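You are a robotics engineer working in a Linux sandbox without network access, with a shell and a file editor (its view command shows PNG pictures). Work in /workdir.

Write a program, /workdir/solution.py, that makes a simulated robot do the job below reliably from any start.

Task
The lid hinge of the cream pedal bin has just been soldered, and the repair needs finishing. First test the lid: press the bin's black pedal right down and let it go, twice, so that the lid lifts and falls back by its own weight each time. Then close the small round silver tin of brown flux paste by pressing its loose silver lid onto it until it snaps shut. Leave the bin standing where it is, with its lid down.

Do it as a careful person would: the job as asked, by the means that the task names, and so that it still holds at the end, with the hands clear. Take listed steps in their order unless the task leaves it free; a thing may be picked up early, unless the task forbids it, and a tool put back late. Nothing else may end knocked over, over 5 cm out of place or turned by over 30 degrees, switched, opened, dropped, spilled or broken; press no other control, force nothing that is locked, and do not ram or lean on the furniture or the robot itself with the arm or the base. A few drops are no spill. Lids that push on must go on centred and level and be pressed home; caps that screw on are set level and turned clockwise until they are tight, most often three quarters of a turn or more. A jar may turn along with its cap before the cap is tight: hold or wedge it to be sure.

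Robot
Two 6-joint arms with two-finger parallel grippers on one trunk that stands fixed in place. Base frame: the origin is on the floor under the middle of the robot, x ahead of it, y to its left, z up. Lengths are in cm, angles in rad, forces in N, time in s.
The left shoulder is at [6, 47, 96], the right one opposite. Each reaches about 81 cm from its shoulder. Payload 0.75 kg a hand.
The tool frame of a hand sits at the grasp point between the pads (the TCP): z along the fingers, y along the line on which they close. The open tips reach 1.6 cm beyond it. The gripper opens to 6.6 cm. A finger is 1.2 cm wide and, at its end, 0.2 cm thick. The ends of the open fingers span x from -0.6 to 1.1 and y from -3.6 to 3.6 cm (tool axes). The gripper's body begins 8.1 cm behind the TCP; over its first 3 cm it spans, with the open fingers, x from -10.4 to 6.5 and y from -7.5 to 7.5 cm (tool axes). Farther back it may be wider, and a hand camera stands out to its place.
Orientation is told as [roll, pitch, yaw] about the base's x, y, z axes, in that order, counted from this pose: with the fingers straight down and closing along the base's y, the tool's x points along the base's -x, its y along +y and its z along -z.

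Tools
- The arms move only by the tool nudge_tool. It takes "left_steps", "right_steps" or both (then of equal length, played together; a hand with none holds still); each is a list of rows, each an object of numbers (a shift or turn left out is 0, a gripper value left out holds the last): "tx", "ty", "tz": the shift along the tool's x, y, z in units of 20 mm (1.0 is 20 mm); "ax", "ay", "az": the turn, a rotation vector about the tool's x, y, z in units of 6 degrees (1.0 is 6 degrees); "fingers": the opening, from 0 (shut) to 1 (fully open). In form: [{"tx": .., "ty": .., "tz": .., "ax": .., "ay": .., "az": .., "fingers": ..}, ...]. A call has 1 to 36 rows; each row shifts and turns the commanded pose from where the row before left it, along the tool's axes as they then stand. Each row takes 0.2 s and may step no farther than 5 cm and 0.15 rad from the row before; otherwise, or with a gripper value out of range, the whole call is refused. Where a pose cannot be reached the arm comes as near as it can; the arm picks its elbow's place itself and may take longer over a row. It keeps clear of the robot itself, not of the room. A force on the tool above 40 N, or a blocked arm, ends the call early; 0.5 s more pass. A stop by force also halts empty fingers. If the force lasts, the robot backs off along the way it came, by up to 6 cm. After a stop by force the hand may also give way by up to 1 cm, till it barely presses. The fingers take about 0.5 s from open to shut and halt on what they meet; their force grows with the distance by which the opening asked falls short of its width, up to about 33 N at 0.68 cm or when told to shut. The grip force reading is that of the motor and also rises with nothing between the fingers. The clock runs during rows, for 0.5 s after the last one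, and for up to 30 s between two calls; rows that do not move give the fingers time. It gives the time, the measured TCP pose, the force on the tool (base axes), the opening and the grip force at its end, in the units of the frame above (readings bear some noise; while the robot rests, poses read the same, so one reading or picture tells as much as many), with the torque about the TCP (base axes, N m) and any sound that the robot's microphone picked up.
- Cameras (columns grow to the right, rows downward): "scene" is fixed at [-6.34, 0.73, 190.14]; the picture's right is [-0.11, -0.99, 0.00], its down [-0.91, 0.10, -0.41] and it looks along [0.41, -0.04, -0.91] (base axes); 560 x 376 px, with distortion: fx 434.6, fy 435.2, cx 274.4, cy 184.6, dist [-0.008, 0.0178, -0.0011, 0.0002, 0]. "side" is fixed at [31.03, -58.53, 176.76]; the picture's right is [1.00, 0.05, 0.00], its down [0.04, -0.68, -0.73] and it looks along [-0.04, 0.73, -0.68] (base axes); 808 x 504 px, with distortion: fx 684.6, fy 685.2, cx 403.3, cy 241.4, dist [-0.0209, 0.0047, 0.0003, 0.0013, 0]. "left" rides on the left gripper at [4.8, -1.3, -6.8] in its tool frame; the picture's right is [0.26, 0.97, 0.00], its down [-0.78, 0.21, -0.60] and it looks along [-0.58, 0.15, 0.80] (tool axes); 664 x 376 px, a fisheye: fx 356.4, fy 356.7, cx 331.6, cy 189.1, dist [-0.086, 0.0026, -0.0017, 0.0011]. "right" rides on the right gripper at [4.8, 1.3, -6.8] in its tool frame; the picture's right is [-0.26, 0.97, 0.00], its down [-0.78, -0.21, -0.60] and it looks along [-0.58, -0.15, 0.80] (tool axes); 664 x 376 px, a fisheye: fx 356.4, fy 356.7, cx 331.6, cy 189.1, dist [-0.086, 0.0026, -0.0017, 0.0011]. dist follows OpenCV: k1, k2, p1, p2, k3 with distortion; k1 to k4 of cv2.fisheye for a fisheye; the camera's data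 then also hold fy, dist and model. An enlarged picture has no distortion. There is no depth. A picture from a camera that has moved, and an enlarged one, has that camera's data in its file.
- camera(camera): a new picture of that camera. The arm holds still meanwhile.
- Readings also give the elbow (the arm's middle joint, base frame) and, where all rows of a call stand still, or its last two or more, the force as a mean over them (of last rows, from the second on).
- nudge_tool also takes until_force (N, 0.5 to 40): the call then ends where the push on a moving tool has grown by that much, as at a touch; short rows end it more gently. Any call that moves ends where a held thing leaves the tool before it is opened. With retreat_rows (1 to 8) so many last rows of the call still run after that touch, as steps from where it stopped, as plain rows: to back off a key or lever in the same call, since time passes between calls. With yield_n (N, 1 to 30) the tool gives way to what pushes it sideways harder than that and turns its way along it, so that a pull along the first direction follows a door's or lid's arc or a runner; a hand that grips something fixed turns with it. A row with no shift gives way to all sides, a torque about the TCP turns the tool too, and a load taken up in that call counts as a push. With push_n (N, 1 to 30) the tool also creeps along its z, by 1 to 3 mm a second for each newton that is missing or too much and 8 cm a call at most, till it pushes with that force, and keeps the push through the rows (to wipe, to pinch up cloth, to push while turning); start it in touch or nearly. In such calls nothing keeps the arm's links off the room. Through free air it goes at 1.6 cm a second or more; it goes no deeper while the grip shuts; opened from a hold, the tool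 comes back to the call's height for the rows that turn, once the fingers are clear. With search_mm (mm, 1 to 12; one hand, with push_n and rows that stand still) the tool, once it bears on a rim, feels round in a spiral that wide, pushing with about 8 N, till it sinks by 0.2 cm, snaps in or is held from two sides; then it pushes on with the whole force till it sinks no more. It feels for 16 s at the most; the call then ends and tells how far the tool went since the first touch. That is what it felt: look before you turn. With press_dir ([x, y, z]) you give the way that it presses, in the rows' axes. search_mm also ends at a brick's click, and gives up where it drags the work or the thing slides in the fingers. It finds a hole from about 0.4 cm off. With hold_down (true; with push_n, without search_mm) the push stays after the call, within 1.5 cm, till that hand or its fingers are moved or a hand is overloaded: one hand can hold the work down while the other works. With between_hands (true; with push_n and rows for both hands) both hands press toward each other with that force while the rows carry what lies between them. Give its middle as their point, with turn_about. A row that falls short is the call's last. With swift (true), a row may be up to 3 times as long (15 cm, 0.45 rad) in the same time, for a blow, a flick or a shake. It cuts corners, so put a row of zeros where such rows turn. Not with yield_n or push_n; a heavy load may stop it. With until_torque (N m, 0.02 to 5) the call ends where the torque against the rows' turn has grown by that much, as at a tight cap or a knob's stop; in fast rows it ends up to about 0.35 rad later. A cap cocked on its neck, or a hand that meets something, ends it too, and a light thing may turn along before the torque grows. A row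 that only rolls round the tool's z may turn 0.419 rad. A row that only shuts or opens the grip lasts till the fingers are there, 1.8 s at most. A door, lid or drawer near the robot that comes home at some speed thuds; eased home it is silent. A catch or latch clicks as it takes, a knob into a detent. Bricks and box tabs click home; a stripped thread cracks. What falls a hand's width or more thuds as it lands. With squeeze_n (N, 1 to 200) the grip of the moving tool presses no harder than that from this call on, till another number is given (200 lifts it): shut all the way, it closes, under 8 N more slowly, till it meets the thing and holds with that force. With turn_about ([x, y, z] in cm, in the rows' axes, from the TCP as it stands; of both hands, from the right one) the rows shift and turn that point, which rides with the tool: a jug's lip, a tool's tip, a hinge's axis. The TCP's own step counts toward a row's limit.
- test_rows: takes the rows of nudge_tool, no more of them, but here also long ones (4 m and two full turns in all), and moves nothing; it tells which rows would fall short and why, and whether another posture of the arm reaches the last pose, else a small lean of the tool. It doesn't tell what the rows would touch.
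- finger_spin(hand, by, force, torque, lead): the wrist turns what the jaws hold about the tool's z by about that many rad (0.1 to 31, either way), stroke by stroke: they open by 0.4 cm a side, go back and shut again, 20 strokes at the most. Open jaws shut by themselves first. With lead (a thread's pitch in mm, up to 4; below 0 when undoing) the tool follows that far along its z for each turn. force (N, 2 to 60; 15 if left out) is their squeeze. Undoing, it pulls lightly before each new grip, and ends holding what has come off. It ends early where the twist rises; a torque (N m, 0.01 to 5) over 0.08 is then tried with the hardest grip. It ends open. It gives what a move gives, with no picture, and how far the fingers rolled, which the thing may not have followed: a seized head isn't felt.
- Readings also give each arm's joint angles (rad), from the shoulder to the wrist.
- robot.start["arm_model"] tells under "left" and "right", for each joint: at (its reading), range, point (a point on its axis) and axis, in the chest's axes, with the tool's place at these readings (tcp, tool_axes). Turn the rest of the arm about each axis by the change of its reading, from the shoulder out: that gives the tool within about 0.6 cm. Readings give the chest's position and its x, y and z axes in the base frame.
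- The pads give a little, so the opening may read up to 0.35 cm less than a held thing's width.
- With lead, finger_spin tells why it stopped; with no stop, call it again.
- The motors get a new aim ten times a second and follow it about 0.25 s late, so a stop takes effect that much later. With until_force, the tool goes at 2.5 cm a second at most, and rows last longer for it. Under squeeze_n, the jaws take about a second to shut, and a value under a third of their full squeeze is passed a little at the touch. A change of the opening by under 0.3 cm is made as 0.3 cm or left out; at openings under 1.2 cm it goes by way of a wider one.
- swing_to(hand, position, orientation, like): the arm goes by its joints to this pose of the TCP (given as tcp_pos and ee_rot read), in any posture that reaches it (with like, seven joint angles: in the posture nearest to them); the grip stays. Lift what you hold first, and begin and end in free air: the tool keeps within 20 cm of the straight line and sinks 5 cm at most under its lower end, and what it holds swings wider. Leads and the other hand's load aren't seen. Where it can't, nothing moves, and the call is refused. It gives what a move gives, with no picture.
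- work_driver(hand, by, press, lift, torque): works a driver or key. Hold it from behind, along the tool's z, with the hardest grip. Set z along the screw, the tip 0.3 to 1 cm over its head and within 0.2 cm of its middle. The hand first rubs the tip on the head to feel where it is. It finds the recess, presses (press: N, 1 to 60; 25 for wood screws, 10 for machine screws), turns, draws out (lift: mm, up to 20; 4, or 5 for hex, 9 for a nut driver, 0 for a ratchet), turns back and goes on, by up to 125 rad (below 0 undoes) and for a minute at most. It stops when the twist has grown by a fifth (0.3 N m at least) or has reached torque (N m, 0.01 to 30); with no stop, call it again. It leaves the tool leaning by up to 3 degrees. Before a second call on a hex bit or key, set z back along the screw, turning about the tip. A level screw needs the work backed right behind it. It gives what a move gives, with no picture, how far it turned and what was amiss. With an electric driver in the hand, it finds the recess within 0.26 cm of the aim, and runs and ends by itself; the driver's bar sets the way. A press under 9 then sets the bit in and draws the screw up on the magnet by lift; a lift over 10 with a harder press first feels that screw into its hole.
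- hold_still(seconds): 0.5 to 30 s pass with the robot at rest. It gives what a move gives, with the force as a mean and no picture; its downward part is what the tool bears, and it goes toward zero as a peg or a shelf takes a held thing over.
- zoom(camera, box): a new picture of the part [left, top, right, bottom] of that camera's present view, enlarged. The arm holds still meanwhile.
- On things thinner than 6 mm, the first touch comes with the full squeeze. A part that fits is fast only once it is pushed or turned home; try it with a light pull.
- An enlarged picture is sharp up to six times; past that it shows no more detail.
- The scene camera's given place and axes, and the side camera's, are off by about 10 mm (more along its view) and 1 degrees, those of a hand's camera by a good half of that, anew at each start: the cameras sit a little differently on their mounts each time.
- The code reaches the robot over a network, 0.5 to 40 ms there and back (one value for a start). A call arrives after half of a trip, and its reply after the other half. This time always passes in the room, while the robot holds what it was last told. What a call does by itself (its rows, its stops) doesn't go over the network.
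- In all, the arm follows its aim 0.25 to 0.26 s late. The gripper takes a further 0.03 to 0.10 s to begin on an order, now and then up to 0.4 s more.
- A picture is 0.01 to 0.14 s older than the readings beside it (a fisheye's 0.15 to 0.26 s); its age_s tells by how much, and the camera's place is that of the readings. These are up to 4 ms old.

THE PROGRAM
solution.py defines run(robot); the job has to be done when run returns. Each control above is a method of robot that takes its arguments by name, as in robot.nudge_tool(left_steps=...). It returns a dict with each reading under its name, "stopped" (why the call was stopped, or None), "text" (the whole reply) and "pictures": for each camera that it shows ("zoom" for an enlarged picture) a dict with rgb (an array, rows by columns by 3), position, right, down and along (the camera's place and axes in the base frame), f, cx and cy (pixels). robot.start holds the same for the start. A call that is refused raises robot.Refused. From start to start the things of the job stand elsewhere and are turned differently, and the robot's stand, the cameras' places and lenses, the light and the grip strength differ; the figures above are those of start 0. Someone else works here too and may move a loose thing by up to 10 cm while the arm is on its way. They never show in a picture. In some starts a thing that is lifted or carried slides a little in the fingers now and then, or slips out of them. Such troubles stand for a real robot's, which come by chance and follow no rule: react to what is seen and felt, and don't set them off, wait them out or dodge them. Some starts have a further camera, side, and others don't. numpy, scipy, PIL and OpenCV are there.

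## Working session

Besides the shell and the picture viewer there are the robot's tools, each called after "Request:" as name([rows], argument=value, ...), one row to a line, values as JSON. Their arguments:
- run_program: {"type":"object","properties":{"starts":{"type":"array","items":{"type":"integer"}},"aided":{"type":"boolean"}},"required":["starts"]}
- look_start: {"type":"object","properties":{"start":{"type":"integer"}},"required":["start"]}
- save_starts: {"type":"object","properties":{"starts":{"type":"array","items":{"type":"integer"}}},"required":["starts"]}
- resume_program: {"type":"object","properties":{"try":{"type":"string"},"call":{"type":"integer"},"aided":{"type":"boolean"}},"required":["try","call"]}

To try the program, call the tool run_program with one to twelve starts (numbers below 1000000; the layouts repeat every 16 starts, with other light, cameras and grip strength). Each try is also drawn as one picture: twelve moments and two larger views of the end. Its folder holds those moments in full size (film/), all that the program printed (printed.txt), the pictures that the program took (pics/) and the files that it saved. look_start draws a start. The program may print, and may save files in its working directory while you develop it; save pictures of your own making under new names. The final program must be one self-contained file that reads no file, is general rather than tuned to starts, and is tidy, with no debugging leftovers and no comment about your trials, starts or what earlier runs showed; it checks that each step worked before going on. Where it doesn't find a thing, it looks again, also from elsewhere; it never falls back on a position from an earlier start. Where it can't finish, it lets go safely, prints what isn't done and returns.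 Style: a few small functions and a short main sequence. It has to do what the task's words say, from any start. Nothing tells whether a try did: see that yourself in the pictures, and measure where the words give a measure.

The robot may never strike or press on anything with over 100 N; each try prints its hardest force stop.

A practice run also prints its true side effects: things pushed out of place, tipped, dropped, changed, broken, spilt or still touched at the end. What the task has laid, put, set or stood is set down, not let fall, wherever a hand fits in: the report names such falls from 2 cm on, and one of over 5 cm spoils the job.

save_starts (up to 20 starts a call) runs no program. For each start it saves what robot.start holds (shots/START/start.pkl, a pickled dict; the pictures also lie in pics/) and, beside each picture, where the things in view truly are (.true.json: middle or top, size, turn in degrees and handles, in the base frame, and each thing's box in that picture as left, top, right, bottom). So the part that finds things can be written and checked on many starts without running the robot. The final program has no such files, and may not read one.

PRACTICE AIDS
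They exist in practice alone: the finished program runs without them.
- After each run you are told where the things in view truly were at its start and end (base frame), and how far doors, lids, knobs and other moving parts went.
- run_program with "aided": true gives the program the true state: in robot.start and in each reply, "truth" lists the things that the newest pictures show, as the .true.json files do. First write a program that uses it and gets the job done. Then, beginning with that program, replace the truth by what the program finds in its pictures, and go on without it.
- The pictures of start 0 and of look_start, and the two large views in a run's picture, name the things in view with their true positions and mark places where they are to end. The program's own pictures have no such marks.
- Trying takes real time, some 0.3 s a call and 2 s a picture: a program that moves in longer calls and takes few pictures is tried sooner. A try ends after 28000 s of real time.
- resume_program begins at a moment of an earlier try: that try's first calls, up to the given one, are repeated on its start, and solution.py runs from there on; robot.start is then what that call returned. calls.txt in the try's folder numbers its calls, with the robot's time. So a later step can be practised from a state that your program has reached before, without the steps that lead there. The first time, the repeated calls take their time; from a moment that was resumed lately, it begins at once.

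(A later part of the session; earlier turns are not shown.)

View /workdir/dev/m0.png

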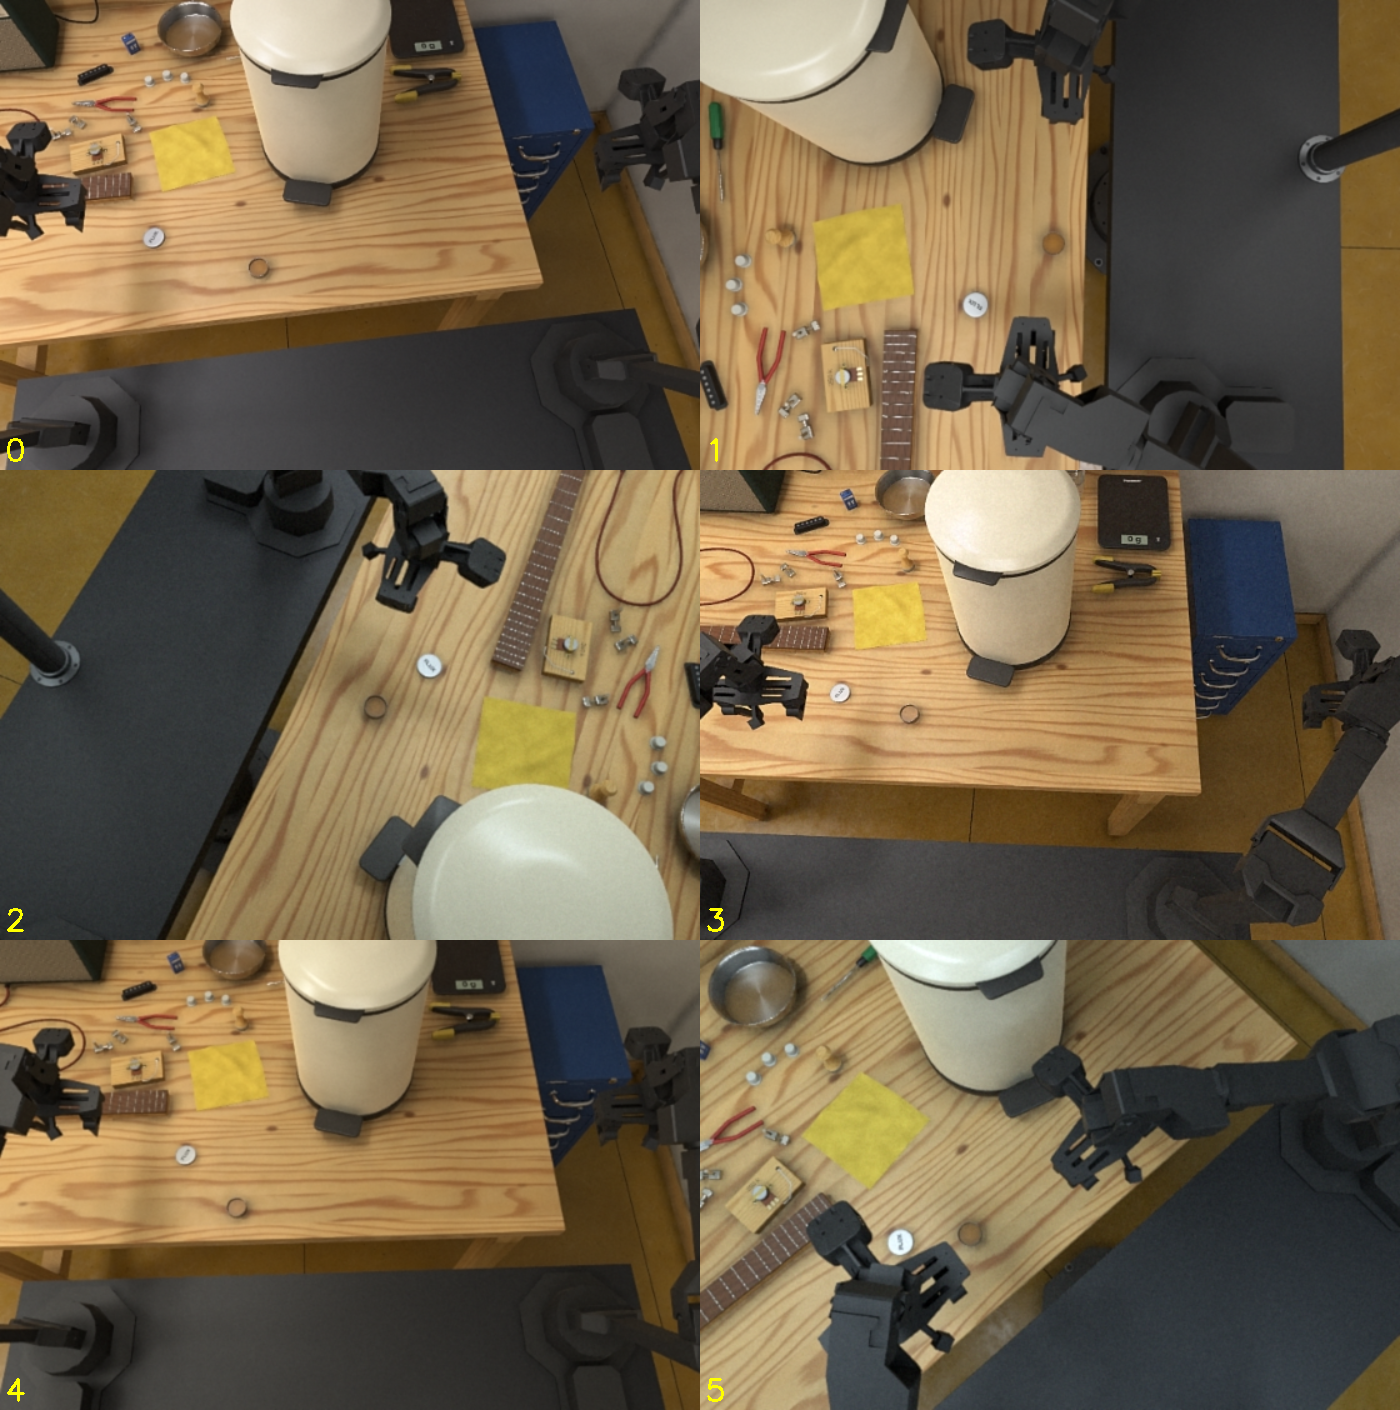

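View /workdir/dev/m1.png

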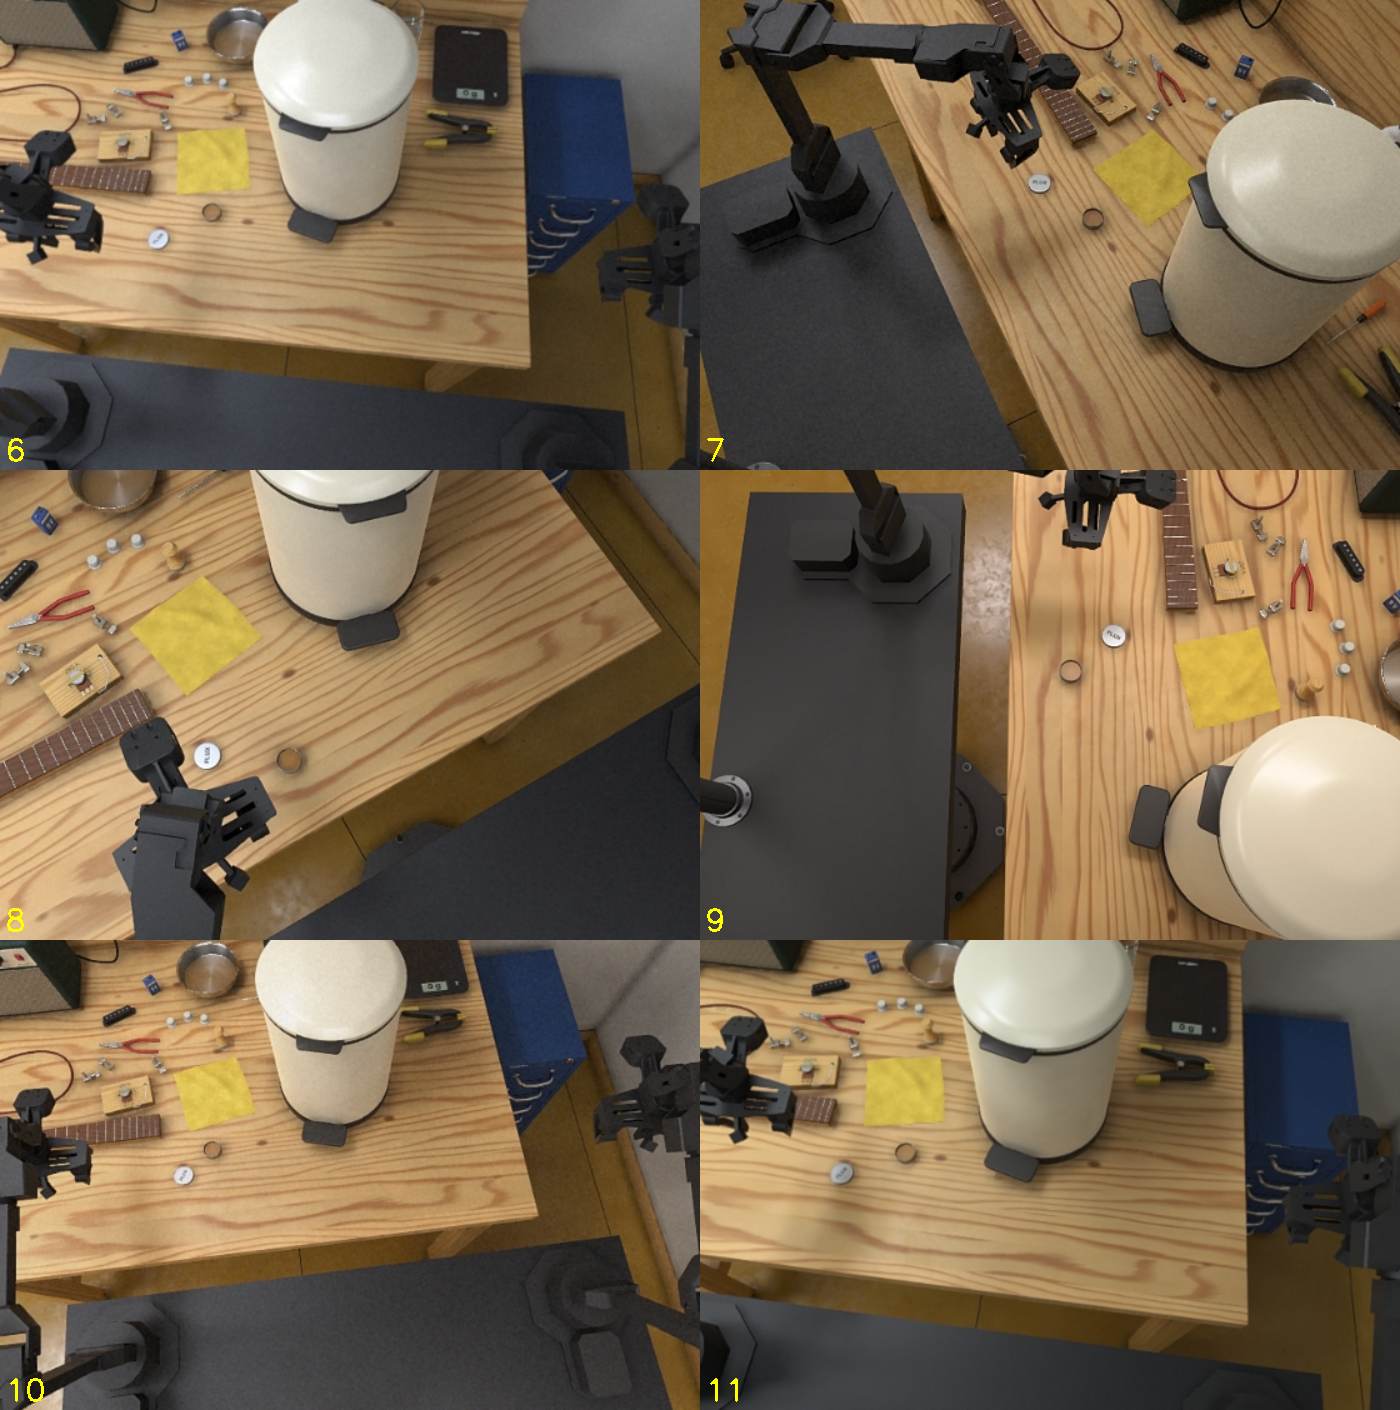

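View /workdir/dev/m2.png

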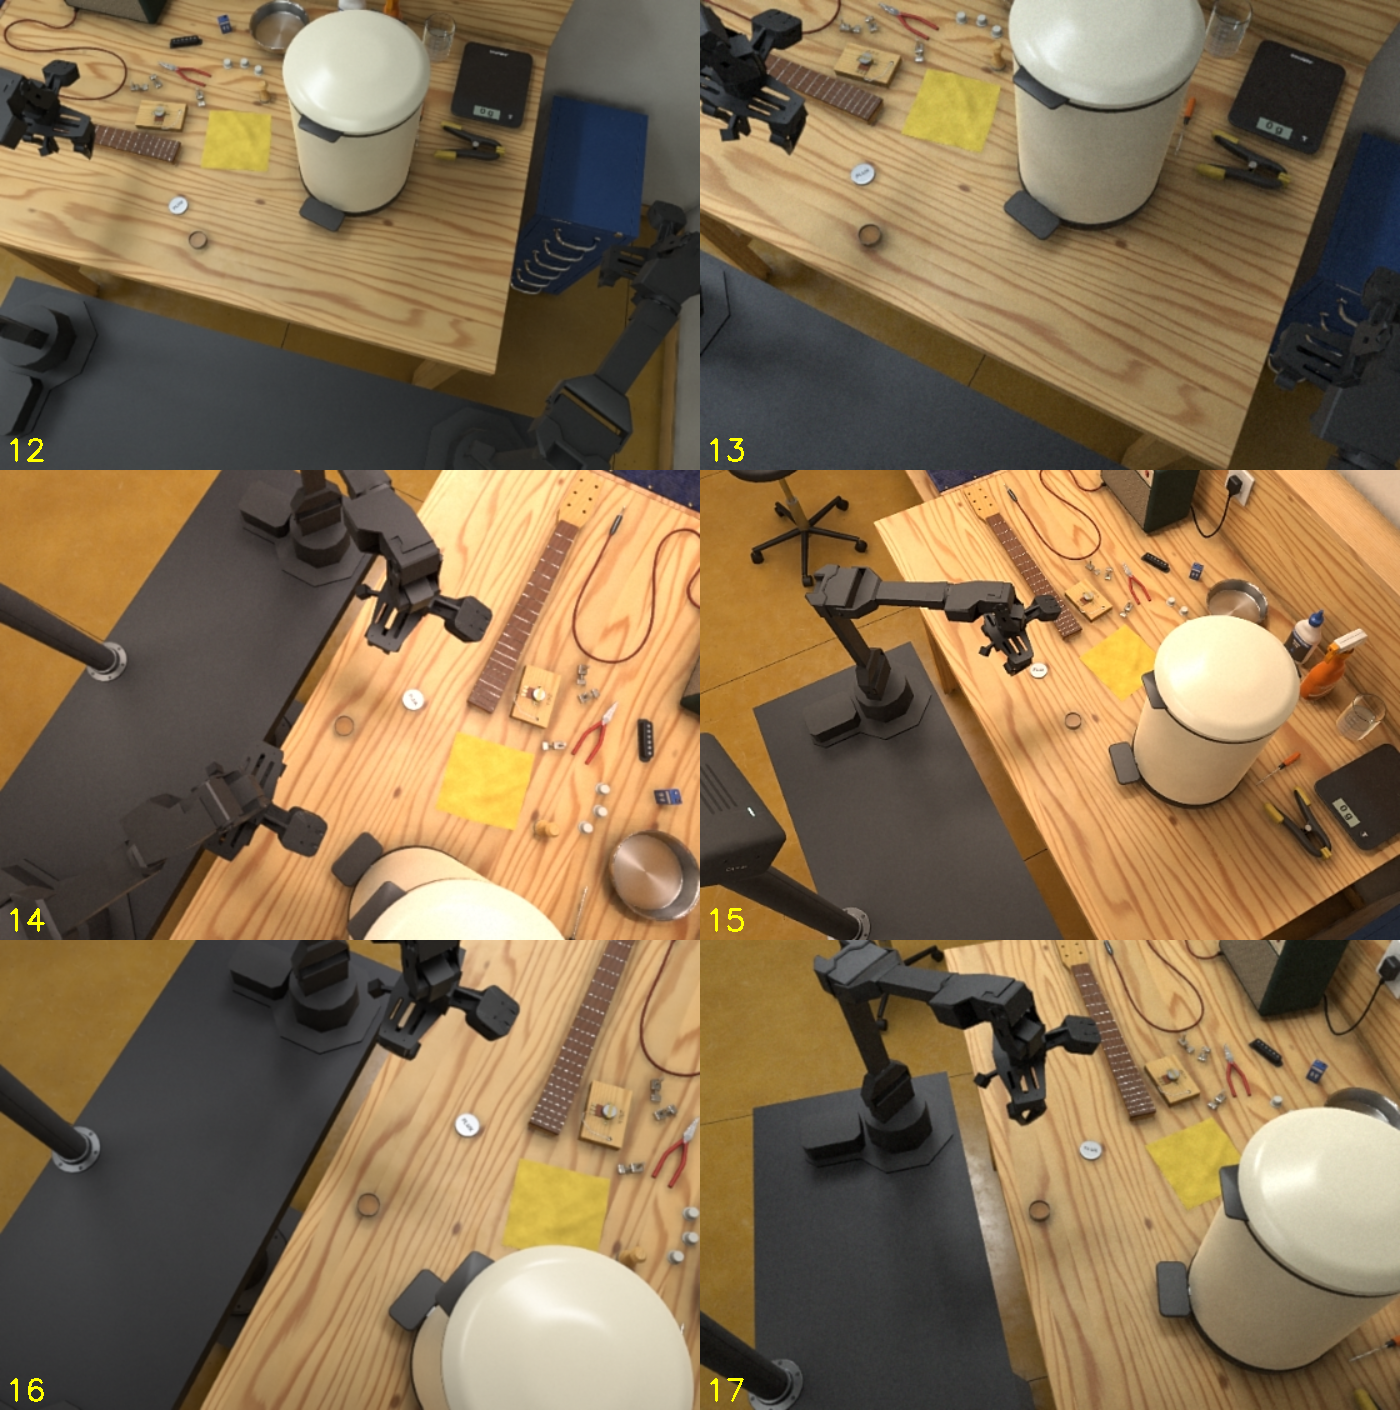

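```bash
cd /workdir && python3 -c "
import json,glob
for s in (1,5,7,14,15,18):
  seen=set()
  for f in glob.glob(f'shots/{s}/pics/*.true.json'):
    for t in json.load(open(f))['things']:
        if 'bin' in t['name'] and t['name'] not in seen: print(s,t);seen.add(t['name'])
"
python3 -c "
import cv2,numpy as np,pickle
ims=[]
for s in (1,2,3,5,14,18):
    d=pickle.load(open(f'shots/{s}/start.pkl','rb'))
    im=d['pictures']['left']['rgb'][...,::-1].copy();cv2.putText(im,str(s),(5,360),0,1,(0,255,255),2);ims.append(im)
for s in (1,5):
    d=pickle.load(open(f'shots/{s}/start.pkl','rb'))
    im=d['pictures']['right']['rgb'][...,::-1].copy();cv2.putText(im,str(s),(5,360),0,1,(0,255,255),2);ims.append(im)
cv2.imwrite(f'dev/m0.png',np.vstack([np.hstack(ims[i:i+2]) for i in (0,2,4,6)]))
for s in range(20):
    d=pickle.load(open(f'shots/{s}/start.pkl','rb'))
    p=d['pictures']['left'];q=d['pictures']['side'];print(s,p['f'],p['cx'],p['cy'],p['dist'],p['model'],p['rgb'].shape,q['position'],q['f'])
"
```

```text
1 {'name': 'pedal bin', 'centre': [60.0, -7.0, 107.3], 'size': [25.0, 25.0, 34.5], 'yaw': -105.0, 'tilt': 0, 'foot_top_z': [90.1, 124.6], 'box': [337, 85, 469, 257]}
1 {'name': 'pedal bin lid', 'centre': [59.9, -7.0, 126.4], 'handles': [[46.8, -3.5, 125.2]], 'moves': 'turns', 'axis': [0.26, 0.97, 0.0], 'pivot': [72.1, -10.2, 125.0], 'now': -0.0, 'shut_open': [0.0, 94.0], 'box': [336, 40, 470, 117]}
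5 {'name': 'pedal bin', 'centre': [60.0, -12.0, 107.3], 'size': [25.0, 25.0, 34.5], 'yaw': -105.0, 'tilt': 0, 'foot_top_z': [90.1, 124.6], 'box': [565, 107, 826, 458]}
5 {'name': 'pedal bin lid', 'centre': [59.9, -12.0, 126.4], 'handles': [[46.8, -8.5, 125.2]], 'moves': 'turns', 'axis': [0.26, 0.97, 0.0], 'pivot': [72.1, -15.2, 125.0], 'now': -0.0, 'shut_open': [0.0, 94.0], 'box': [598, 56, 826, 179]}
7 {'name': 'pedal bin', 'centre': [60.0, -7.0, 107.3], 'size': [25.0, 25.0, 34.5], 'yaw': -105.0, 'tilt': 0, 'foot_top_z': [90.1, 124.6], 'box': [226, 65, 406, 318]}
7 {'name': 'pedal bin lid', 'centre': [59.9, -7.0, 126.4], 'handles': [[46.8, -3.5, 125.2]], 'moves': 'turns', 'axis': [0.26, 0.97, 0.0], 'pivot': [72.1, -10.2, 125.0], 'now': -0.0, 'shut_open': [0.0, 94.0], 'box': [224, 25, 407, 91]}
14 {'name': 'pedal bin', 'centre': [60.0, -12.0, 107.3], 'size': [25.0, 25.0, 34.5], 'yaw': -105.0, 'tilt': 0, 'foot_top_z': [90.1, 124.6], 'box': [593, 97, 826, 439]}
14 {'name': 'pedal bin lid', 'centre': [59.9, -12.0, 126.4], 'handles': [[46.8, -8.5, 125.2]], 'moves': 'turns', 'axis': [0.26, 0.97, 0.0], 'pivot': [72.1, -15.2, 125.0], 'now': -0.0, 'shut_open': [0.0, 94.0], 'box': [638, 43, 826, 180]}
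15 {'name': 'pedal bin', 'centre': [60.0, -2.0, 107.3], 'size': [25.0, 25.0, 34.5], 'yaw': -105.0, 'tilt': 0, 'foot_top_z': [90.1, 124.6], 'box': [198, 49, 390, 298]}
15 {'name': 'pedal bin lid', 'centre': [59.9, -2.0, 126.4], 'handles': [[46.8, 1.5, 125.2]], 'moves': 'turns', 'axis': [0.26, 0.97, 0.0], 'pivot': [72.1, -5.2, 125.0], 'now': -0.0, 'shut_open': [0.0, 94.0], 'box': [195, -1, 386, 93]}
18 {'name': 'pedal bin', 'centre': [60.0, -12.0, 107.3], 'size': [25.0, 25.0, 34.5], 'yaw': -105.0, 'tilt': 0, 'foot_top_z': [90.1, 124.6], 'box': [-17, 40, 255, 335]}
18 {'name': 'pedal bin lid', 'centre': [59.9, -12.0, 126.4], 'handles': [[46.8, -8.5, 125.2]], 'moves': 'turns', 'axis': [0.26, 0.97, 0.0], 'pivot': [72.1, -15.2, 125.0], 'now': -0.0, 'shut_open': [0.0, 94.0], 'box': [-17, -24, 234, 78]}
0 356.4 331.6 189.1 [-0.086   0.0026 -0.0017  0.0011] fisheye (376, 664, 3) [ 31.03 -58.53 176.76] 684.6
1 356.4 331.6 189.1 [-0.086   0.0026 -0.0017  0.0011] fisheye (376, 664, 3) [-39.19  52.05 186.61] 684.6
2 356.4 331.6 189.1 [-0.086   0.0026 -0.0017  0.0011] fisheye (376, 664, 3) [-19.5  -76.06 192.96] 684.6
3 356.4 331.6 189.1 [-0.086   0.0026 -0.0017  0.0011] fisheye (376, 664, 3) [-11.68  30.64 167.49] 684.6
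4 356.4 331.6 189.1 [-0.086   0.0026 -0.0017  0.0011] fisheye (376, 664, 3) [ 89.16  51.89 199.2 ] 684.6
5 356.4 331.6 189.1 [-0.086   0.0026 -0.0017  0.0011] fisheye (376, 664, 3) [ -1.78 -43.15 150.74] 684.6
6 356.4 331.6 189.1 [-0.086   0.0026 -0.0017  0.0011] fisheye (376, 664, 3) [ 77.32  52.35 152.32] 618.3
7 356.4 331.6 189.1 [-0.086   0.0026 -0.0017  0.0011] fisheye (376, 664, 3) [-28.92  29.54 149.42] 684.6
8 356.4 331.6 189.1 [-0.086   0.0026 -0.0017  0.0011] fisheye (376, 664, 3) [ 12.72 -65.92 167.23] 555.0
9 356.4 331.6 189.1 [-0.086   0.0026 -0.0017  0.0011] fisheye (376, 664, 3) [ 84.57  42.58 159.48] 671.2
10 356.4 331.6 189.1 [-0.086   0.0026 -0.0017  0.0011] fisheye (376, 664, 3) [ 38.28  56.88 179.77] 521.1
11 356.4 331.6 189.1 [-0.086   0.0026 -0.0017  0.0011] fisheye (376, 664, 3) [-31.21  30.96 147.71] 684.6
12 356.4 331.6 189.1 [-0.086   0.0026 -0.0017  0.0011] fisheye (376, 664, 3) [ 54.33  66.62 213.1 ] 684.6
13 356.4 331.6 189.1 [-0.086   0.0026 -0.0017  0.0011] fisheye (376, 664, 3) [-28.53  35.18 155.4 ] 684.6
14 356.4 331.6 189.1 [-0.086   0.0026 -0.0017  0.0011] fisheye (376, 664, 3) [ -3.15 -39.28 155.79] 684.6
15 356.4 331.6 189.1 [-0.086   0.0026 -0.0017  0.0011] fisheye (376, 664, 3) [-20.33  36.83 161.44] 684.6
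16 356.4 331.6 189.1 [-0.086   0.0026 -0.0017  0.0011] fisheye (376, 664, 3) [-32.02  41.08 151.68] 684.6
17 356.4 331.6 189.1 [-0.086   0.0026 -0.0017  0.0011] fisheye (376, 664, 3) [  64.83 -107.11  168.02] 684.6
18 356.4 331.6 189.1 [-0.086   0.0026 -0.0017  0.0011] fisheye (376, 664, 3) [ 33.97  61.92 150.64] 664.2
19 356.4 331.6 189.1 [-0.086   0.0026 -0.0017  0.0011] fisheye (376, 664, 3) [ 72.45  33.73 169.79] 684.6
```

View /workdir/dev/m0.png

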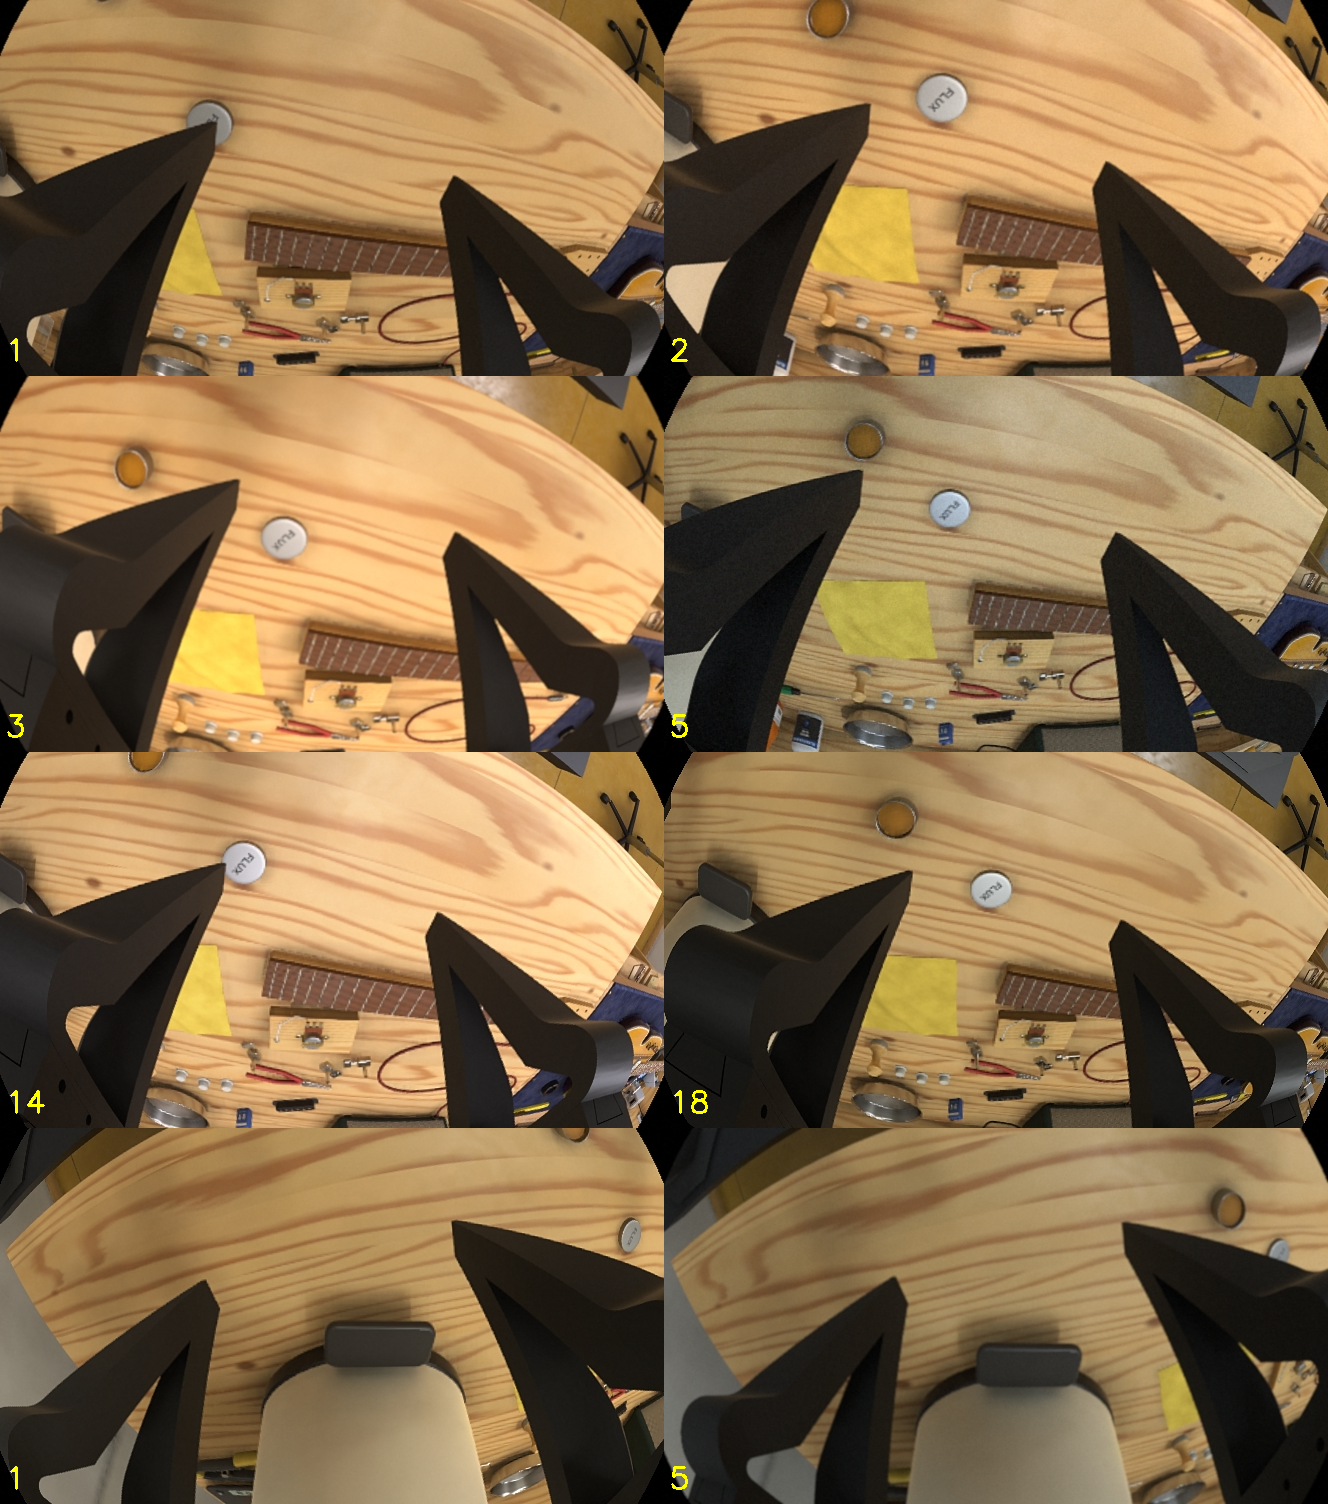

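```bash
cd /workdir && cat > solution.py <<'E'
import os, sys, pickle, time
import numpy as np
def run(robot):
    print(os.getcwd(), os.listdir('.'), os.path.exists('/workdir/dev'), sys.version)
    print([a for a in dir(robot) if not a.startswith('_')])
    log=[]
    def show(tag,r):
        log.append((tag,r))
        print(tag, r['time'], r['left_tcp_pos'], r['left_ee_rot'], r['left_ft_force'], r['left_finger_gap'], r['left_finger_force'], r['stopped'], list(r['pictures']))
    show('start',robot.start)
    r=robot.nudge_tool(left_steps=[{'tx':0}]); show('zero',r); print(r['text']); print(r.keys())
    for i in range(2):
        show('zero',robot.nudge_tool(left_steps=[{'tx':0}]))
    show('down4',robot.nudge_tool(left_steps=[{'tz':1}]*2))
    show('zero',robot.nudge_tool(left_steps=[{'tx':0}]))
    show('up4',robot.nudge_tool(left_steps=[{'tz':-1}]*2))
    show('zero',robot.nudge_tool(left_steps=[{'tx':0}]))
    for ax in ('tx','ty','tz'):
        for i in range(6): show(ax+'+.2',robot.nudge_tool(left_steps=[{ax:0.1}]))
        for i in range(6): show(ax+'-.2',robot.nudge_tool(left_steps=[{ax:-0.1}]))
    r=robot.camera(camera='left'); print(r['text'], r.keys()); log.append(('cam',r))
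    show('half',robot.nudge_tool(left_steps=[{'fingers':0.5}]))
    r=robot.camera(camera='left'); log.append(('cam',r))
    show('shut',robot.nudge_tool(left_steps=[{'fingers':0}]))
    r=robot.camera(camera='left'); log.append(('cam',r))
    r=robot.zoom(camera='left',box=[150,20,400,200]); print(r['text'], {k:(v if k!='rgb' else v.shape) for k,v in r['pictures']['zoom'].items()}); log.append(('zoom',r))
    r=robot.zoom(camera='scene',box=[100,120,290,240]); print(r['text'], {k:(v if k!='rgb' else v.shape) for k,v in r['pictures']['zoom'].items()}); log.append(('zoom',r))
    r=robot.zoom(camera='side',box=[400,300,600,420]); log.append(('zoom',r))
    r=robot.test_rows(left_steps=[{'tx':-30}]); print(r)
    r=robot.test_rows(left_steps=[{'tx':-3}]); print(r)
    pickle.dump(log,open('log.pkl','wb'))
E
```

```text
(no output)
```

Request:
run_program(starts=[0], aided=true)

```text
start 0: the program ran to its end; ended at 33 s after 53 calls; force stops 0; side effects: none; picture: runs/002_start0/film.png
truly, at the start (base frame, cm): pedal middle [45.5, 1.9, 94.0], turned to -0.0 degrees (shut 0.0, open 6.0); flux tin middle [32.0, 12.7, 90.8], turned -109.0 degrees; flux tin lid middle [41.0, 33.0, 90.4], turned -90.0 degrees; white jig wire middle [59.9, 41.3, 92.0], turned to 12.0 degrees (shut -8.0, open 22.0); potentiometer wiring jig middle [61.5, 45.0, 91.6], turned -81.0 degrees; loose guitar neck middle [52.4, 66.5, 91.2], turned -89.0 degrees; yellow polishing cloth middle [60.3, 25.7, 90.2], its own corners [[51.3, 31.6, 90.2], [54.2, 16.5, 90.3], [69.0, 20.3, 90.4], [66.3, 34.9, 90.3]], 97% lying open; spare machine head middle [68.6, 38.0, 91.7], turned -150.0 degrees; spare machine head middle [67.9, 53.5, 91.7], turned -70.0 degrees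; spare machine head middle [70.7, 50.3, 91.7], turned 50.0 degrees; red pliers handle middle [74.1, 44.5, 90.5], turned to -0.0 degrees (shut 0.0, open 32.0); red pliers middle [75.7, 45.0, 90.5], turned -98.0 degrees
truly, at the end (base frame, cm): pedal middle [45.5, 1.9, 94.0], turned to -0.0 degrees (shut 0.0, open 6.0); flux tin middle [32.0, 12.7, 90.8], turned -109.0 degrees; flux tin lid middle [41.0, 33.0, 90.4], turned -90.0 degrees; white jig wire middle [59.9, 41.3, 92.0], turned to 12.0 degrees (shut -8.0, open 22.0); potentiometer wiring jig middle [61.5, 45.0, 91.6], turned -81.0 degrees; loose guitar neck middle [52.4, 66.5, 91.2], turned -89.0 degrees; yellow polishing cloth middle [60.3, 25.7, 90.2], its own corners [[51.3, 31.6, 90.2], [54.2, 16.5, 90.3], [69.0, 20.3, 90.4], [66.3, 34.9, 90.3]], 97% lying open; spare machine head middle [68.6, 38.0, 91.7], turned -150.0 degrees; spare machine head middle [67.9, 53.5, 91.7], turned -70.0 degrees; spare machine head middle [70.7, 50.3, 91.7], turned 50.0 degrees; red pliers handle middle [74.1, 44.5, 90.5], turned to -0.0 degrees (shut 0.0, open 32.0); red pliers middle [75.7, 45.0, 90.5], turned -98.0 degrees
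truly, parts that move: pedal turns from 0 (shut) to 6 (open) degrees: -0 at the start, -0 to -0 on the way, -0 at the end; white jig wire turns from -8 (shut) to 22 (open) degrees: 12 at the start, 12 to 12 on the way, 12 at the end; red pliers handle turns from 0 (shut) to 32 (open) degrees: -0 at the start, -0 to -0 on the way, -0 at the end
ntre': [70.7, 50.3, 91.7], 'size': [4.1, 1.8, 3.2], 'yaw': 50.0, 'tilt': 0, 'foot_top_z': [90.1, 93.3]}, {'name': 'red pliers handle', 'centre': [74.1, 44.5, 90.5], 'moves': 'turns', 'axis': [0.0, 0.0, -1.0], 'pivot': [75.4, 47.4, 90.5], 'now': -0.0, 'shut_open': [0.0, 32.0]}, {'name': 'red pliers', 'centre': [75.7, 45.0, 90.5], 'size': [14.0, 2.9, 1.0], 'yaw': -98.0, 'tilt': 0, 'foot_top_z': [90.0, 91.0]}], 'pictures': {}}
{'stopped': None, 'text': 'every row is in reach', 'every row is in reach': '', 'truth': [{'name': 'pedal', 'centre': [45.5, 1.9, 94.0], 'handles': [[45.2, 2.0, 94.5]], 'moves': 'turns', 'axis': [-0.26, -0.97, 0.0], 'pivot': [69.2, -4.5, 93.7], 'now': -0.0, 'shut_open': [0.0, 6.0]}, {'name': 'flux tin', 'centre': [32.0, 12.7, 90.8], 'size': [3.8, 3.8, 1.5], 'yaw': -109.0, 'tilt': 0, 'foot_top_z': [90.1, 91.6]}, {'name': 'flux tin lid', 'centre': [41.0, 33.0, 90.4], 'size': [4.4, 4.3, 0.7], 'yaw': -90.0, 'tilt': 0, 'foot_top_z': [90.1, 90.8]}, {'name': 'white jig wire', 'centre': [59.9, 41.3, 92.0], 'handles': [[59.0, 41.3, 92.0]], 'moves': 'turns', 'axis': [0.0, 0.0, 1.0], 'pivot': [63.4, 40.7, 92.0], 'now': 12.0, 'shut_open': [-8.0, 22.0]}, {'name': 'potentiometer wiring jig', 'centre': [61.5, 45.0, 91.6], 'size': [11.0, 7.0, 3.1], 'yaw': -81.0, 'tilt': 0, 'foot_top_z': [90.1, 93.2]}, {'name': 'loose guitar neck', 'centre': [52.4, 66.5, 91.2], 'size': [58.0, 6.2, 2.3], 'yaw': -89.0, 'tilt': 0, 'foot_top_z': [90.1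, 92.4]}, {'name': 'yellow polishing cloth', 'centre': [60.3, 25.7, 90.2], 'corners': [[69.0, 20.3, 90.4], [66.3, 34.9, 90.3], [51.3, 31.6, 90.2], [54.2, 16.5, 90.3]], 'top_z': 90.8, 'own_corners': [[51.3, 31.6, 90.2], [54.2, 16.5, 90.3], [69.0, 20.3, 90.4], [66.3, 34.9, 90.3]], 'lies_open': 0.97}, {'name': 'spare machine head', 'centre': [68.6, 38.0, 91.7], 'size': [4.1, 1.8, 3.2], 'yaw': -150.0, 'tilt': 0, 'foot_top_z': [90.1, 93.3]}, {'name': 'spare machine head', 'centre': [67.9, 53.5, 91.7], 'size': [4.1, 1.8, 3.2], 'yaw': -70.0, 'tilt': 0, 'foot_top_z': [90.1, 93.3]}, {'name': 'spare machine head', 'centre': [70.7, 50.3, 91.7], 'size': [4.1, 1.8, 3.2], 'yaw': 50.0, 'tilt': 0, 'foot_top_z': [90.1, 93.3]}, {'name': 'red pliers handle', 'centre': [74.1, 44.5, 90.5], 'moves': 'turns', 'axis': [0.0, 0.0, -1.0], 'pivot': [75.4, 47.4, 90.5], 'now': -0.0, 'shut_open': [0.0, 32.0]}, {'name': 'red pliers', 'centre': [75.7, 45.0, 90.5], 'size': [14.0, 2.9, 1.0], 'yaw': -98.0, 'tilt': 0, 'foot_top_z': [90.0, 91.0]}], 'pictures': {}}
```

```bash
cd /workdir && ls runs runs/002_start0 runs/002_start0/pics; cut -c1-600 runs/002_start0/printed.txt; head -5 runs/002_start0/calls.txt
```

```text
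runs:
002_start0

runs/002_start0:
calls.txt
film
film.png
log.pkl
pics
printed.txt
solution.py

runs/002_start0/pics:
000_left.json
000_left.png
000_right.json
000_right.png
000_scene.json
000_scene.png
000_side.json
000_side.png
049_left.json
049_left.png
051_left.json
051_left.png
053_left.json
053_left.png
054_zoom.json
054_zoom.png
055_zoom.json
055_zoom.png
056_zoom.json
056_zoom.png
/workdir/runs/002_start0 ['.link', 'solution.py', 'printed.txt', 'pics'] True 3.13.15 (main, Aug  5 2026, 12:25:43) [GCC 15.3.0]
['Refused', 'start']
start 0.0 [35.55, 41.75, 110.21] [0.004, 0.008, -0.002] [-0.1, 0.3, 0.7] 6.6 0.1 None ['scene', 'right', 'left', 'side']
zero 0.8 [35.55, 41.74, 110.2] [0.004, 0.008, -0.002] [2.6, -1.0, 3.2] 6.6 0.1 None []
time: 0.8
left_tcp_pos: [35.55, 41.74, 110.2]
left_ee_rot: [0.004, 0.008, -0.002]
left_ft_force: [2.6, -1.0, 3.2]
left_mean force: [1.86, -0.16, 2.93]
left_moment: [0.01, 0.38, 0.0]
left_finger_gap: 6.6
left_finger_force: 0.1
left_joint angles: [0.178, -0.182, 0.0, 1.632, -0.002, 1.702, 0.176]
left_elbow: [6.42, 46.89, 126.6]
right_tcp_pos: [30.06, -46.96, 115.79]
right_ee_rot: [0.002, 0.007, -0.002]
right_ft_force: [-0.5, 0.0, -2.6]
right_mean force: [-0.35, -0.69, -1.37]
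right_moment: [0.06, -0.29, -0.01]
right_finger_gap: 6.6
right_finger_force: 0.0
right_joint angles: [0.0, -0.335, 0.0, 1.585, 0.002, 1.901, 0.003]
right_elbow: [1.72, -47.01, 126.3]
left joints allow a turn about the tool's z of: [3.142, -2.793]
chest position: [0.02, 0.01, 96.0]
chest axes: [[1.0, 0.0, 0.0], [0.0, 1.0, 0.0], [0.0, 0.0, 1.0]]
dict_keys(['stopped', 'text', 'time', 'left_tcp_pos', 'left_ee_rot', 'left_ft_force', 'left_mean force', 'left_moment', 'left_finger_gap', 'left_finger_force', 'left_joint angles', 'left_elbow', 'right_tcp_pos', 'right_ee_rot', 'right_ft_force', 'right_mean force', 'right_moment', 'right_finger_gap', 'right_finger_force', 'right_joint angles', 'right_elbow', "left joints allow a turn about the tool's z of", 'chest position', 'chest axes', 'truth', 'pictures'])
zero 1.5 [35.55, 41.74, 110.19] [0.004, 0.008, -0.002] [2.2, -0.2, 4.2] 6.6 0.0 None []
zero 2.2 [35.55, 41.74, 110.19] [0.004, 0.008, -0.002] [2.2, -0.5, 2.5] 6.6 0.0 None []
down4 3.1 [35.69, 41.73, 106.19] [0.005, 0.012, -0.002] [9.3, -1.0, 7.0] 6.6 0.0 None []
zero 3.8 [35.69, 41.73, 106.11] [0.005, 0.012, -0.002] [9.4, -0.8, 7.1] 6.6 0.1 None []
up4 4.7 [35.47, 41.75, 109.81] [0.005, 0.014, -0.002] [-5.9, 2.1, -9.0] 6.6 0.1 None []
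zero 5.5 [35.51, 41.75, 109.92] [0.005, 0.012, -0.002] [-6.5, 0.7, -9.4] 6.6 0.1 None []
tx+.2 6.2 [35.51, 41.75, 109.94] [0.005, 0.012, -0.002] [1.9, 0.6, -0.7] 6.6 0.1 None []
tx+.2 6.9 [35.51, 41.75, 109.94] [0.005, 0.012, -0.002] [8.1, -0.3, 3.3] 6.6 0.1 None []
tx+.2 7.6 [35.44, 41.69, 109.89] [0.005, 0.014, -0.002] [13.8, -3.0, 7.0] 6.6 0.0 None []
tx+.2 8.3 [35.14, 41.75, 109.89] [0.005, 0.014, -0.002] [13.1, -0.9, 6.7] 6.6 0.1 None []
tx+.2 9.0 [34.95, 41.78, 109.95] [0.005, 0.012, -0.002] [13.8, -1.2, 5.1] 6.6 0.0 None []
tx+.2 9.7 [34.76, 41.72, 109.92] [0.005, 0.014, -0.002] [14.3, -1.4, 6.3] 6.6 0.1 None []
tx-.2 10.4 [34.73, 41.72, 109.91] [0.005, 0.014, -0.002] [5.5, 0.1, 0.2] 6.6 0.1 None []
tx-.2 11.2 [34.73, 41.72, 109.92] [0.005, 0.014, -0.002] [-2.3, 1.2, -4.8] 6.6 0.1 None []
tx-.2 11.9 [34.79, 41.72, 110.03] [0.006, 0.01, -0.002] [-7.9, 1.3, -8.5] 6.6 0.0 None []
tx-.2 12.6 [34.88, 41.71, 110.19] [0.003, 0.005, -0.002] [-11.6, 0.4, -9.3] 6.6 0.0 None []
tx-.2 13.3 [35.06, 41.72, 110.2] [0.003, 0.005, 0.0] [-11.5, 0.6, -8.9] 6.6 0.0 None []
tx-.2 14.0 [35.28, 41.7, 110.29] [0.004, 0.001, 0.0] [-12.3, 0.1, -8.6] 6.6 0.1 None []
ty+.2 14.7 [35.34, 41.91, 110.27] [0.004, 0.003, 0.0] [-10.2, 0.9, -8.0] 6.6 0.1 None []
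ty+.2 15.4 [35.38, 42.12, 110.27] [0.004, 0.003, 0.0] [-7.1, 0.1, -4.7] 6.6 0.1 None []
ty+.2 16.1 [35.44, 42.27, 110.29] [0.004, 0.001, 0.0] [-6.7, 0.7, -5.7] 6.6 0.1 None []
ty+.2 16.9 [35.46, 42.48, 110.29] [0.004, 0.001, 0.0] [-7.4, 0.0, -6.1] 6.6 0.2 None []
ty+.2 17.6 [35.49, 42.64, 110.31] [0.004, 0.001, 0.0] [0.6, -1.4, 2.1] 6.6 0.0 None []
ty+.2 18.3 [35.53, 42.87, 110.29] [0.004, 0.001, 0.0] [-3.1, -0.6, -3.2] 6.6 0.0 None []
ty-.2 19.0 [35.53, 42.85, 110.29] [0.004, 0.001, 0.0] [-1.6, 0.4, 1.5] 6.6 0.1 None []
ty-.2 19.7 [35.49, 42.63, 110.29] [0.004, 0.001, -0.001] [-3.4, 1.2, -2.1] 6.6 0.0 None []
ty-.2 20.4 [35.47, 42.47, 110.3] [0.004, 0.001, -0.001] [-8.2, 2.4, -7.3] 6.6 0.0 None []
ty-.2 21.1 [35.45, 42.23, 110.31] [0.004, 0.001, -0.001] [-7.9, 2.4, -7.9] 6.6 0.1 None []
ty-.2 21.8 [35.43, 42.1, 110.33] [0.004, 0.001, -0.001] [-8.0, 2.1, -7.3] 6.6 0.1 None []
ty-.2 22.6 [35.4, 41.84, 110.34] [0.004, 0.001, -0.001] [-9.0, 2.4, -7.1] 6.6 0.0 None []
tz+.2 23.3 [35.45, 41.81, 110.34] [0.004, -0.002, -0.002] [-0.8, -0.7, 5.9] 6.6 0.1 None []
tz+.2 24.0 [35.52, 41.8, 110.23] [0.002, -0.004, -0.002] [1.9, -0.6, 6.9] 6.6 0.1 None []
tz+.2 24.7 [35.49, 41.81, 110.0] [0.004, -0.002, -0.002] [3.3, -0.1, 7.8] 6.6 0.1 None []
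tz+.2 25.4 [35.48, 41.82, 109.74] [0.004, 0.0, -0.002] [4.1, -0.3, 7.4] 6.6 0.2 None []
tz+.2 26.1 [35.52, 41.81, 109.49] [0.004, 0.0, -0.002] [4.2, -0.7, 7.6] 6.6 0.0 None []
tz+.2 26.8 [35.56, 41.79, 109.35] [0.004, 0.0, -0.002] [4.8, -0.6, 7.3] 6.6 0.0 None []
tz-.2 27.5 [35.55, 41.76, 109.34] [0.004, 0.0, -0.002] [-2.6, 1.8, -1.5] 6.6 0.0 None []
tz-.2 28.3 [35.45, 41.76, 109.36] [0.003, 0.003, -0.002] [-8.3, 2.0, -8.0] 6.6 0.0 None []
tz-.2 29.0 [35.42, 41.76, 109.52] [0.005, 0.005, -0.002] [-10.0, 1.4, -9.5] 6.6 0.1 None []
tz-.2 29.7 [35.36, 41.79, 109.68] [0.005, 0.007, -0.002] [-10.0, 1.4, -10.2] 6.6 0.0 None []
tz-.2 30.4 [35.39, 41.79, 109.96] [0.003, 0.004, -0.002] [-11.6, 1.5, -9.3] 6.6 0.0 None []
tz-.2 31.1 [35.4, 41.77, 110.15] [0.003, 0.004, -0.002] [-10.6, 2.4, -10.1] 6.6 0.0 None []
taken dict_keys(['stopped', 'text', 'taken', 'truth', 'pictures'])
half 32.0 [35.44, 41.75, 110.24] [0.005, 0.005, -0.002] [-11.6, 2.0, -10.6] 3.3 0.0 None []
shut 33.0 [35.43, 41.75, 110.26] [0.005, 0.005, -0.002] [-9.1, 1.3, -7.4] 0.0 26.3 None []
2.14 times; it has an f, cx and cy of its own {'position': array([ 30.62,  40.49, 116.92]), 'right': array([-0.2535,  0.9674,  0.0042]), 'down': array([0.7796, 0.2018, 0.5929]), 'along': array([ 0.5727,  0.1535, -0.8052]), 'f': 763.0, 'cx': 498.5, 'cy': 550.7, 'age_s': 0.216, 'rgb': (664, 664, 3)}
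2.94 times; it has an f, cx and cy of its own {'position': array([ -6.34,   0.73, 190.14]), 'right': array([-0.108 , -0.9942,  0.    ]), 'down': array([-0.9058,  0.0984, -0.4122]), 'along': array([ 0.4098, -0.0445, -0.9111]), 'f': 1279.2, 'cx': 514.0, 'cy': 200.9, 'age_s': 0.058, 'rgb': (375, 560, 3)}
{'stopped': None, 'text': 'left hand would fall short: row 1 (row 1: joint 5 at its end (1 is at the shoulder); short by 40.0 cm and 0.0 rad; no clear posture reaches the last pose from here)', 'left hand would fall short': 'row 1 (row 1: joint 5 at its end (1 is at the shoulder); short by 40.0 cm and 0.0 rad; no clear posture reaches the last pose from here)', 'truth': [{'name': 'pedal', 'centre': [45.5, 1.9, 94.0], 'handles': [[45.2, 2.0, 94.5]], 'moves': 'turns', 'axis': [-0.26, -0.97, 0.0], 'pivot': [69.2, -4.5, 93.7], 'now': -0.0, 'shut_open': [0.0, 6.0]}, {'name': 'flux tin', 'centre': [
{'stopped': None, 'text': 'every row is in reach', 'every row is in reach': '', 'truth': [{'name': 'pedal', 'centre': [45.5, 1.9, 94.0], 'handles': [[45.2, 2.0, 94.5]], 'moves': 'turns', 'axis': [-0.26, -0.97, 0.0], 'pivot': [69.2, -4.5, 93.7], 'now': -0.0, 'shut_open': [0.0, 6.0]}, {'name': 'flux tin', 'centre': [32.0, 12.7, 90.8], 'size': [3.8, 3.8, 1.5], 'yaw': -109.0, 'tilt': 0, 'foot_top_z': [90.1, 91.6]}, {'name': 'flux tin lid', 'centre': [41.0, 33.0, 90.4], 'size': [4.4, 4.3, 0.7], 'yaw': -90.0, 'tilt': 0, 'foot_top_z': [90.1, 90.8]}, {'name': 'white jig wire', 'centre': [59.9, 41.3, 9
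1 0.8 s nudge_tool
2 1.5 s nudge_tool
3 2.2 s nudge_tool
4 3.1 s nudge_tool
5 3.8 s nudge_tool
```

```bash
cd /workdir/runs/002_start0/pics && python3 -c "
import cv2,numpy as np
a=[cv2.imread(f) for f in ('049_left.png','051_left.png','053_left.png','054_zoom.png','055_zoom.png','056_zoom.png')]
print([x.shape for x in a])
o=np.zeros((1550,1480,3),np.uint8)
o[:1128,:664]=np.vstack(a[:3]);o[1128:1128+375,:560]=a[4];o[:664,664:1328]=a[3];h,w=a[5].shape[:2];o[664:664+h,664:664+w]=a[5]
cv2.imwrite('/workdir/dev/m0.png',o)"; cat 054_zoom.json
```

```text
[(376, 664, 3), (376, 664, 3), (376, 664, 3), (664, 664, 3), (375, 560, 3), (507, 808, 3)]
{"position": [30.62, 40.49, 116.92], "right": [-0.2535, 0.9674, 0.0042], "down": [0.7796, 0.2018, 0.5929], "along": [0.5727, 0.1535, -0.8052], "f": 763.0, "cx": 498.5, "cy": 550.7, "age_s": 0.216}
```

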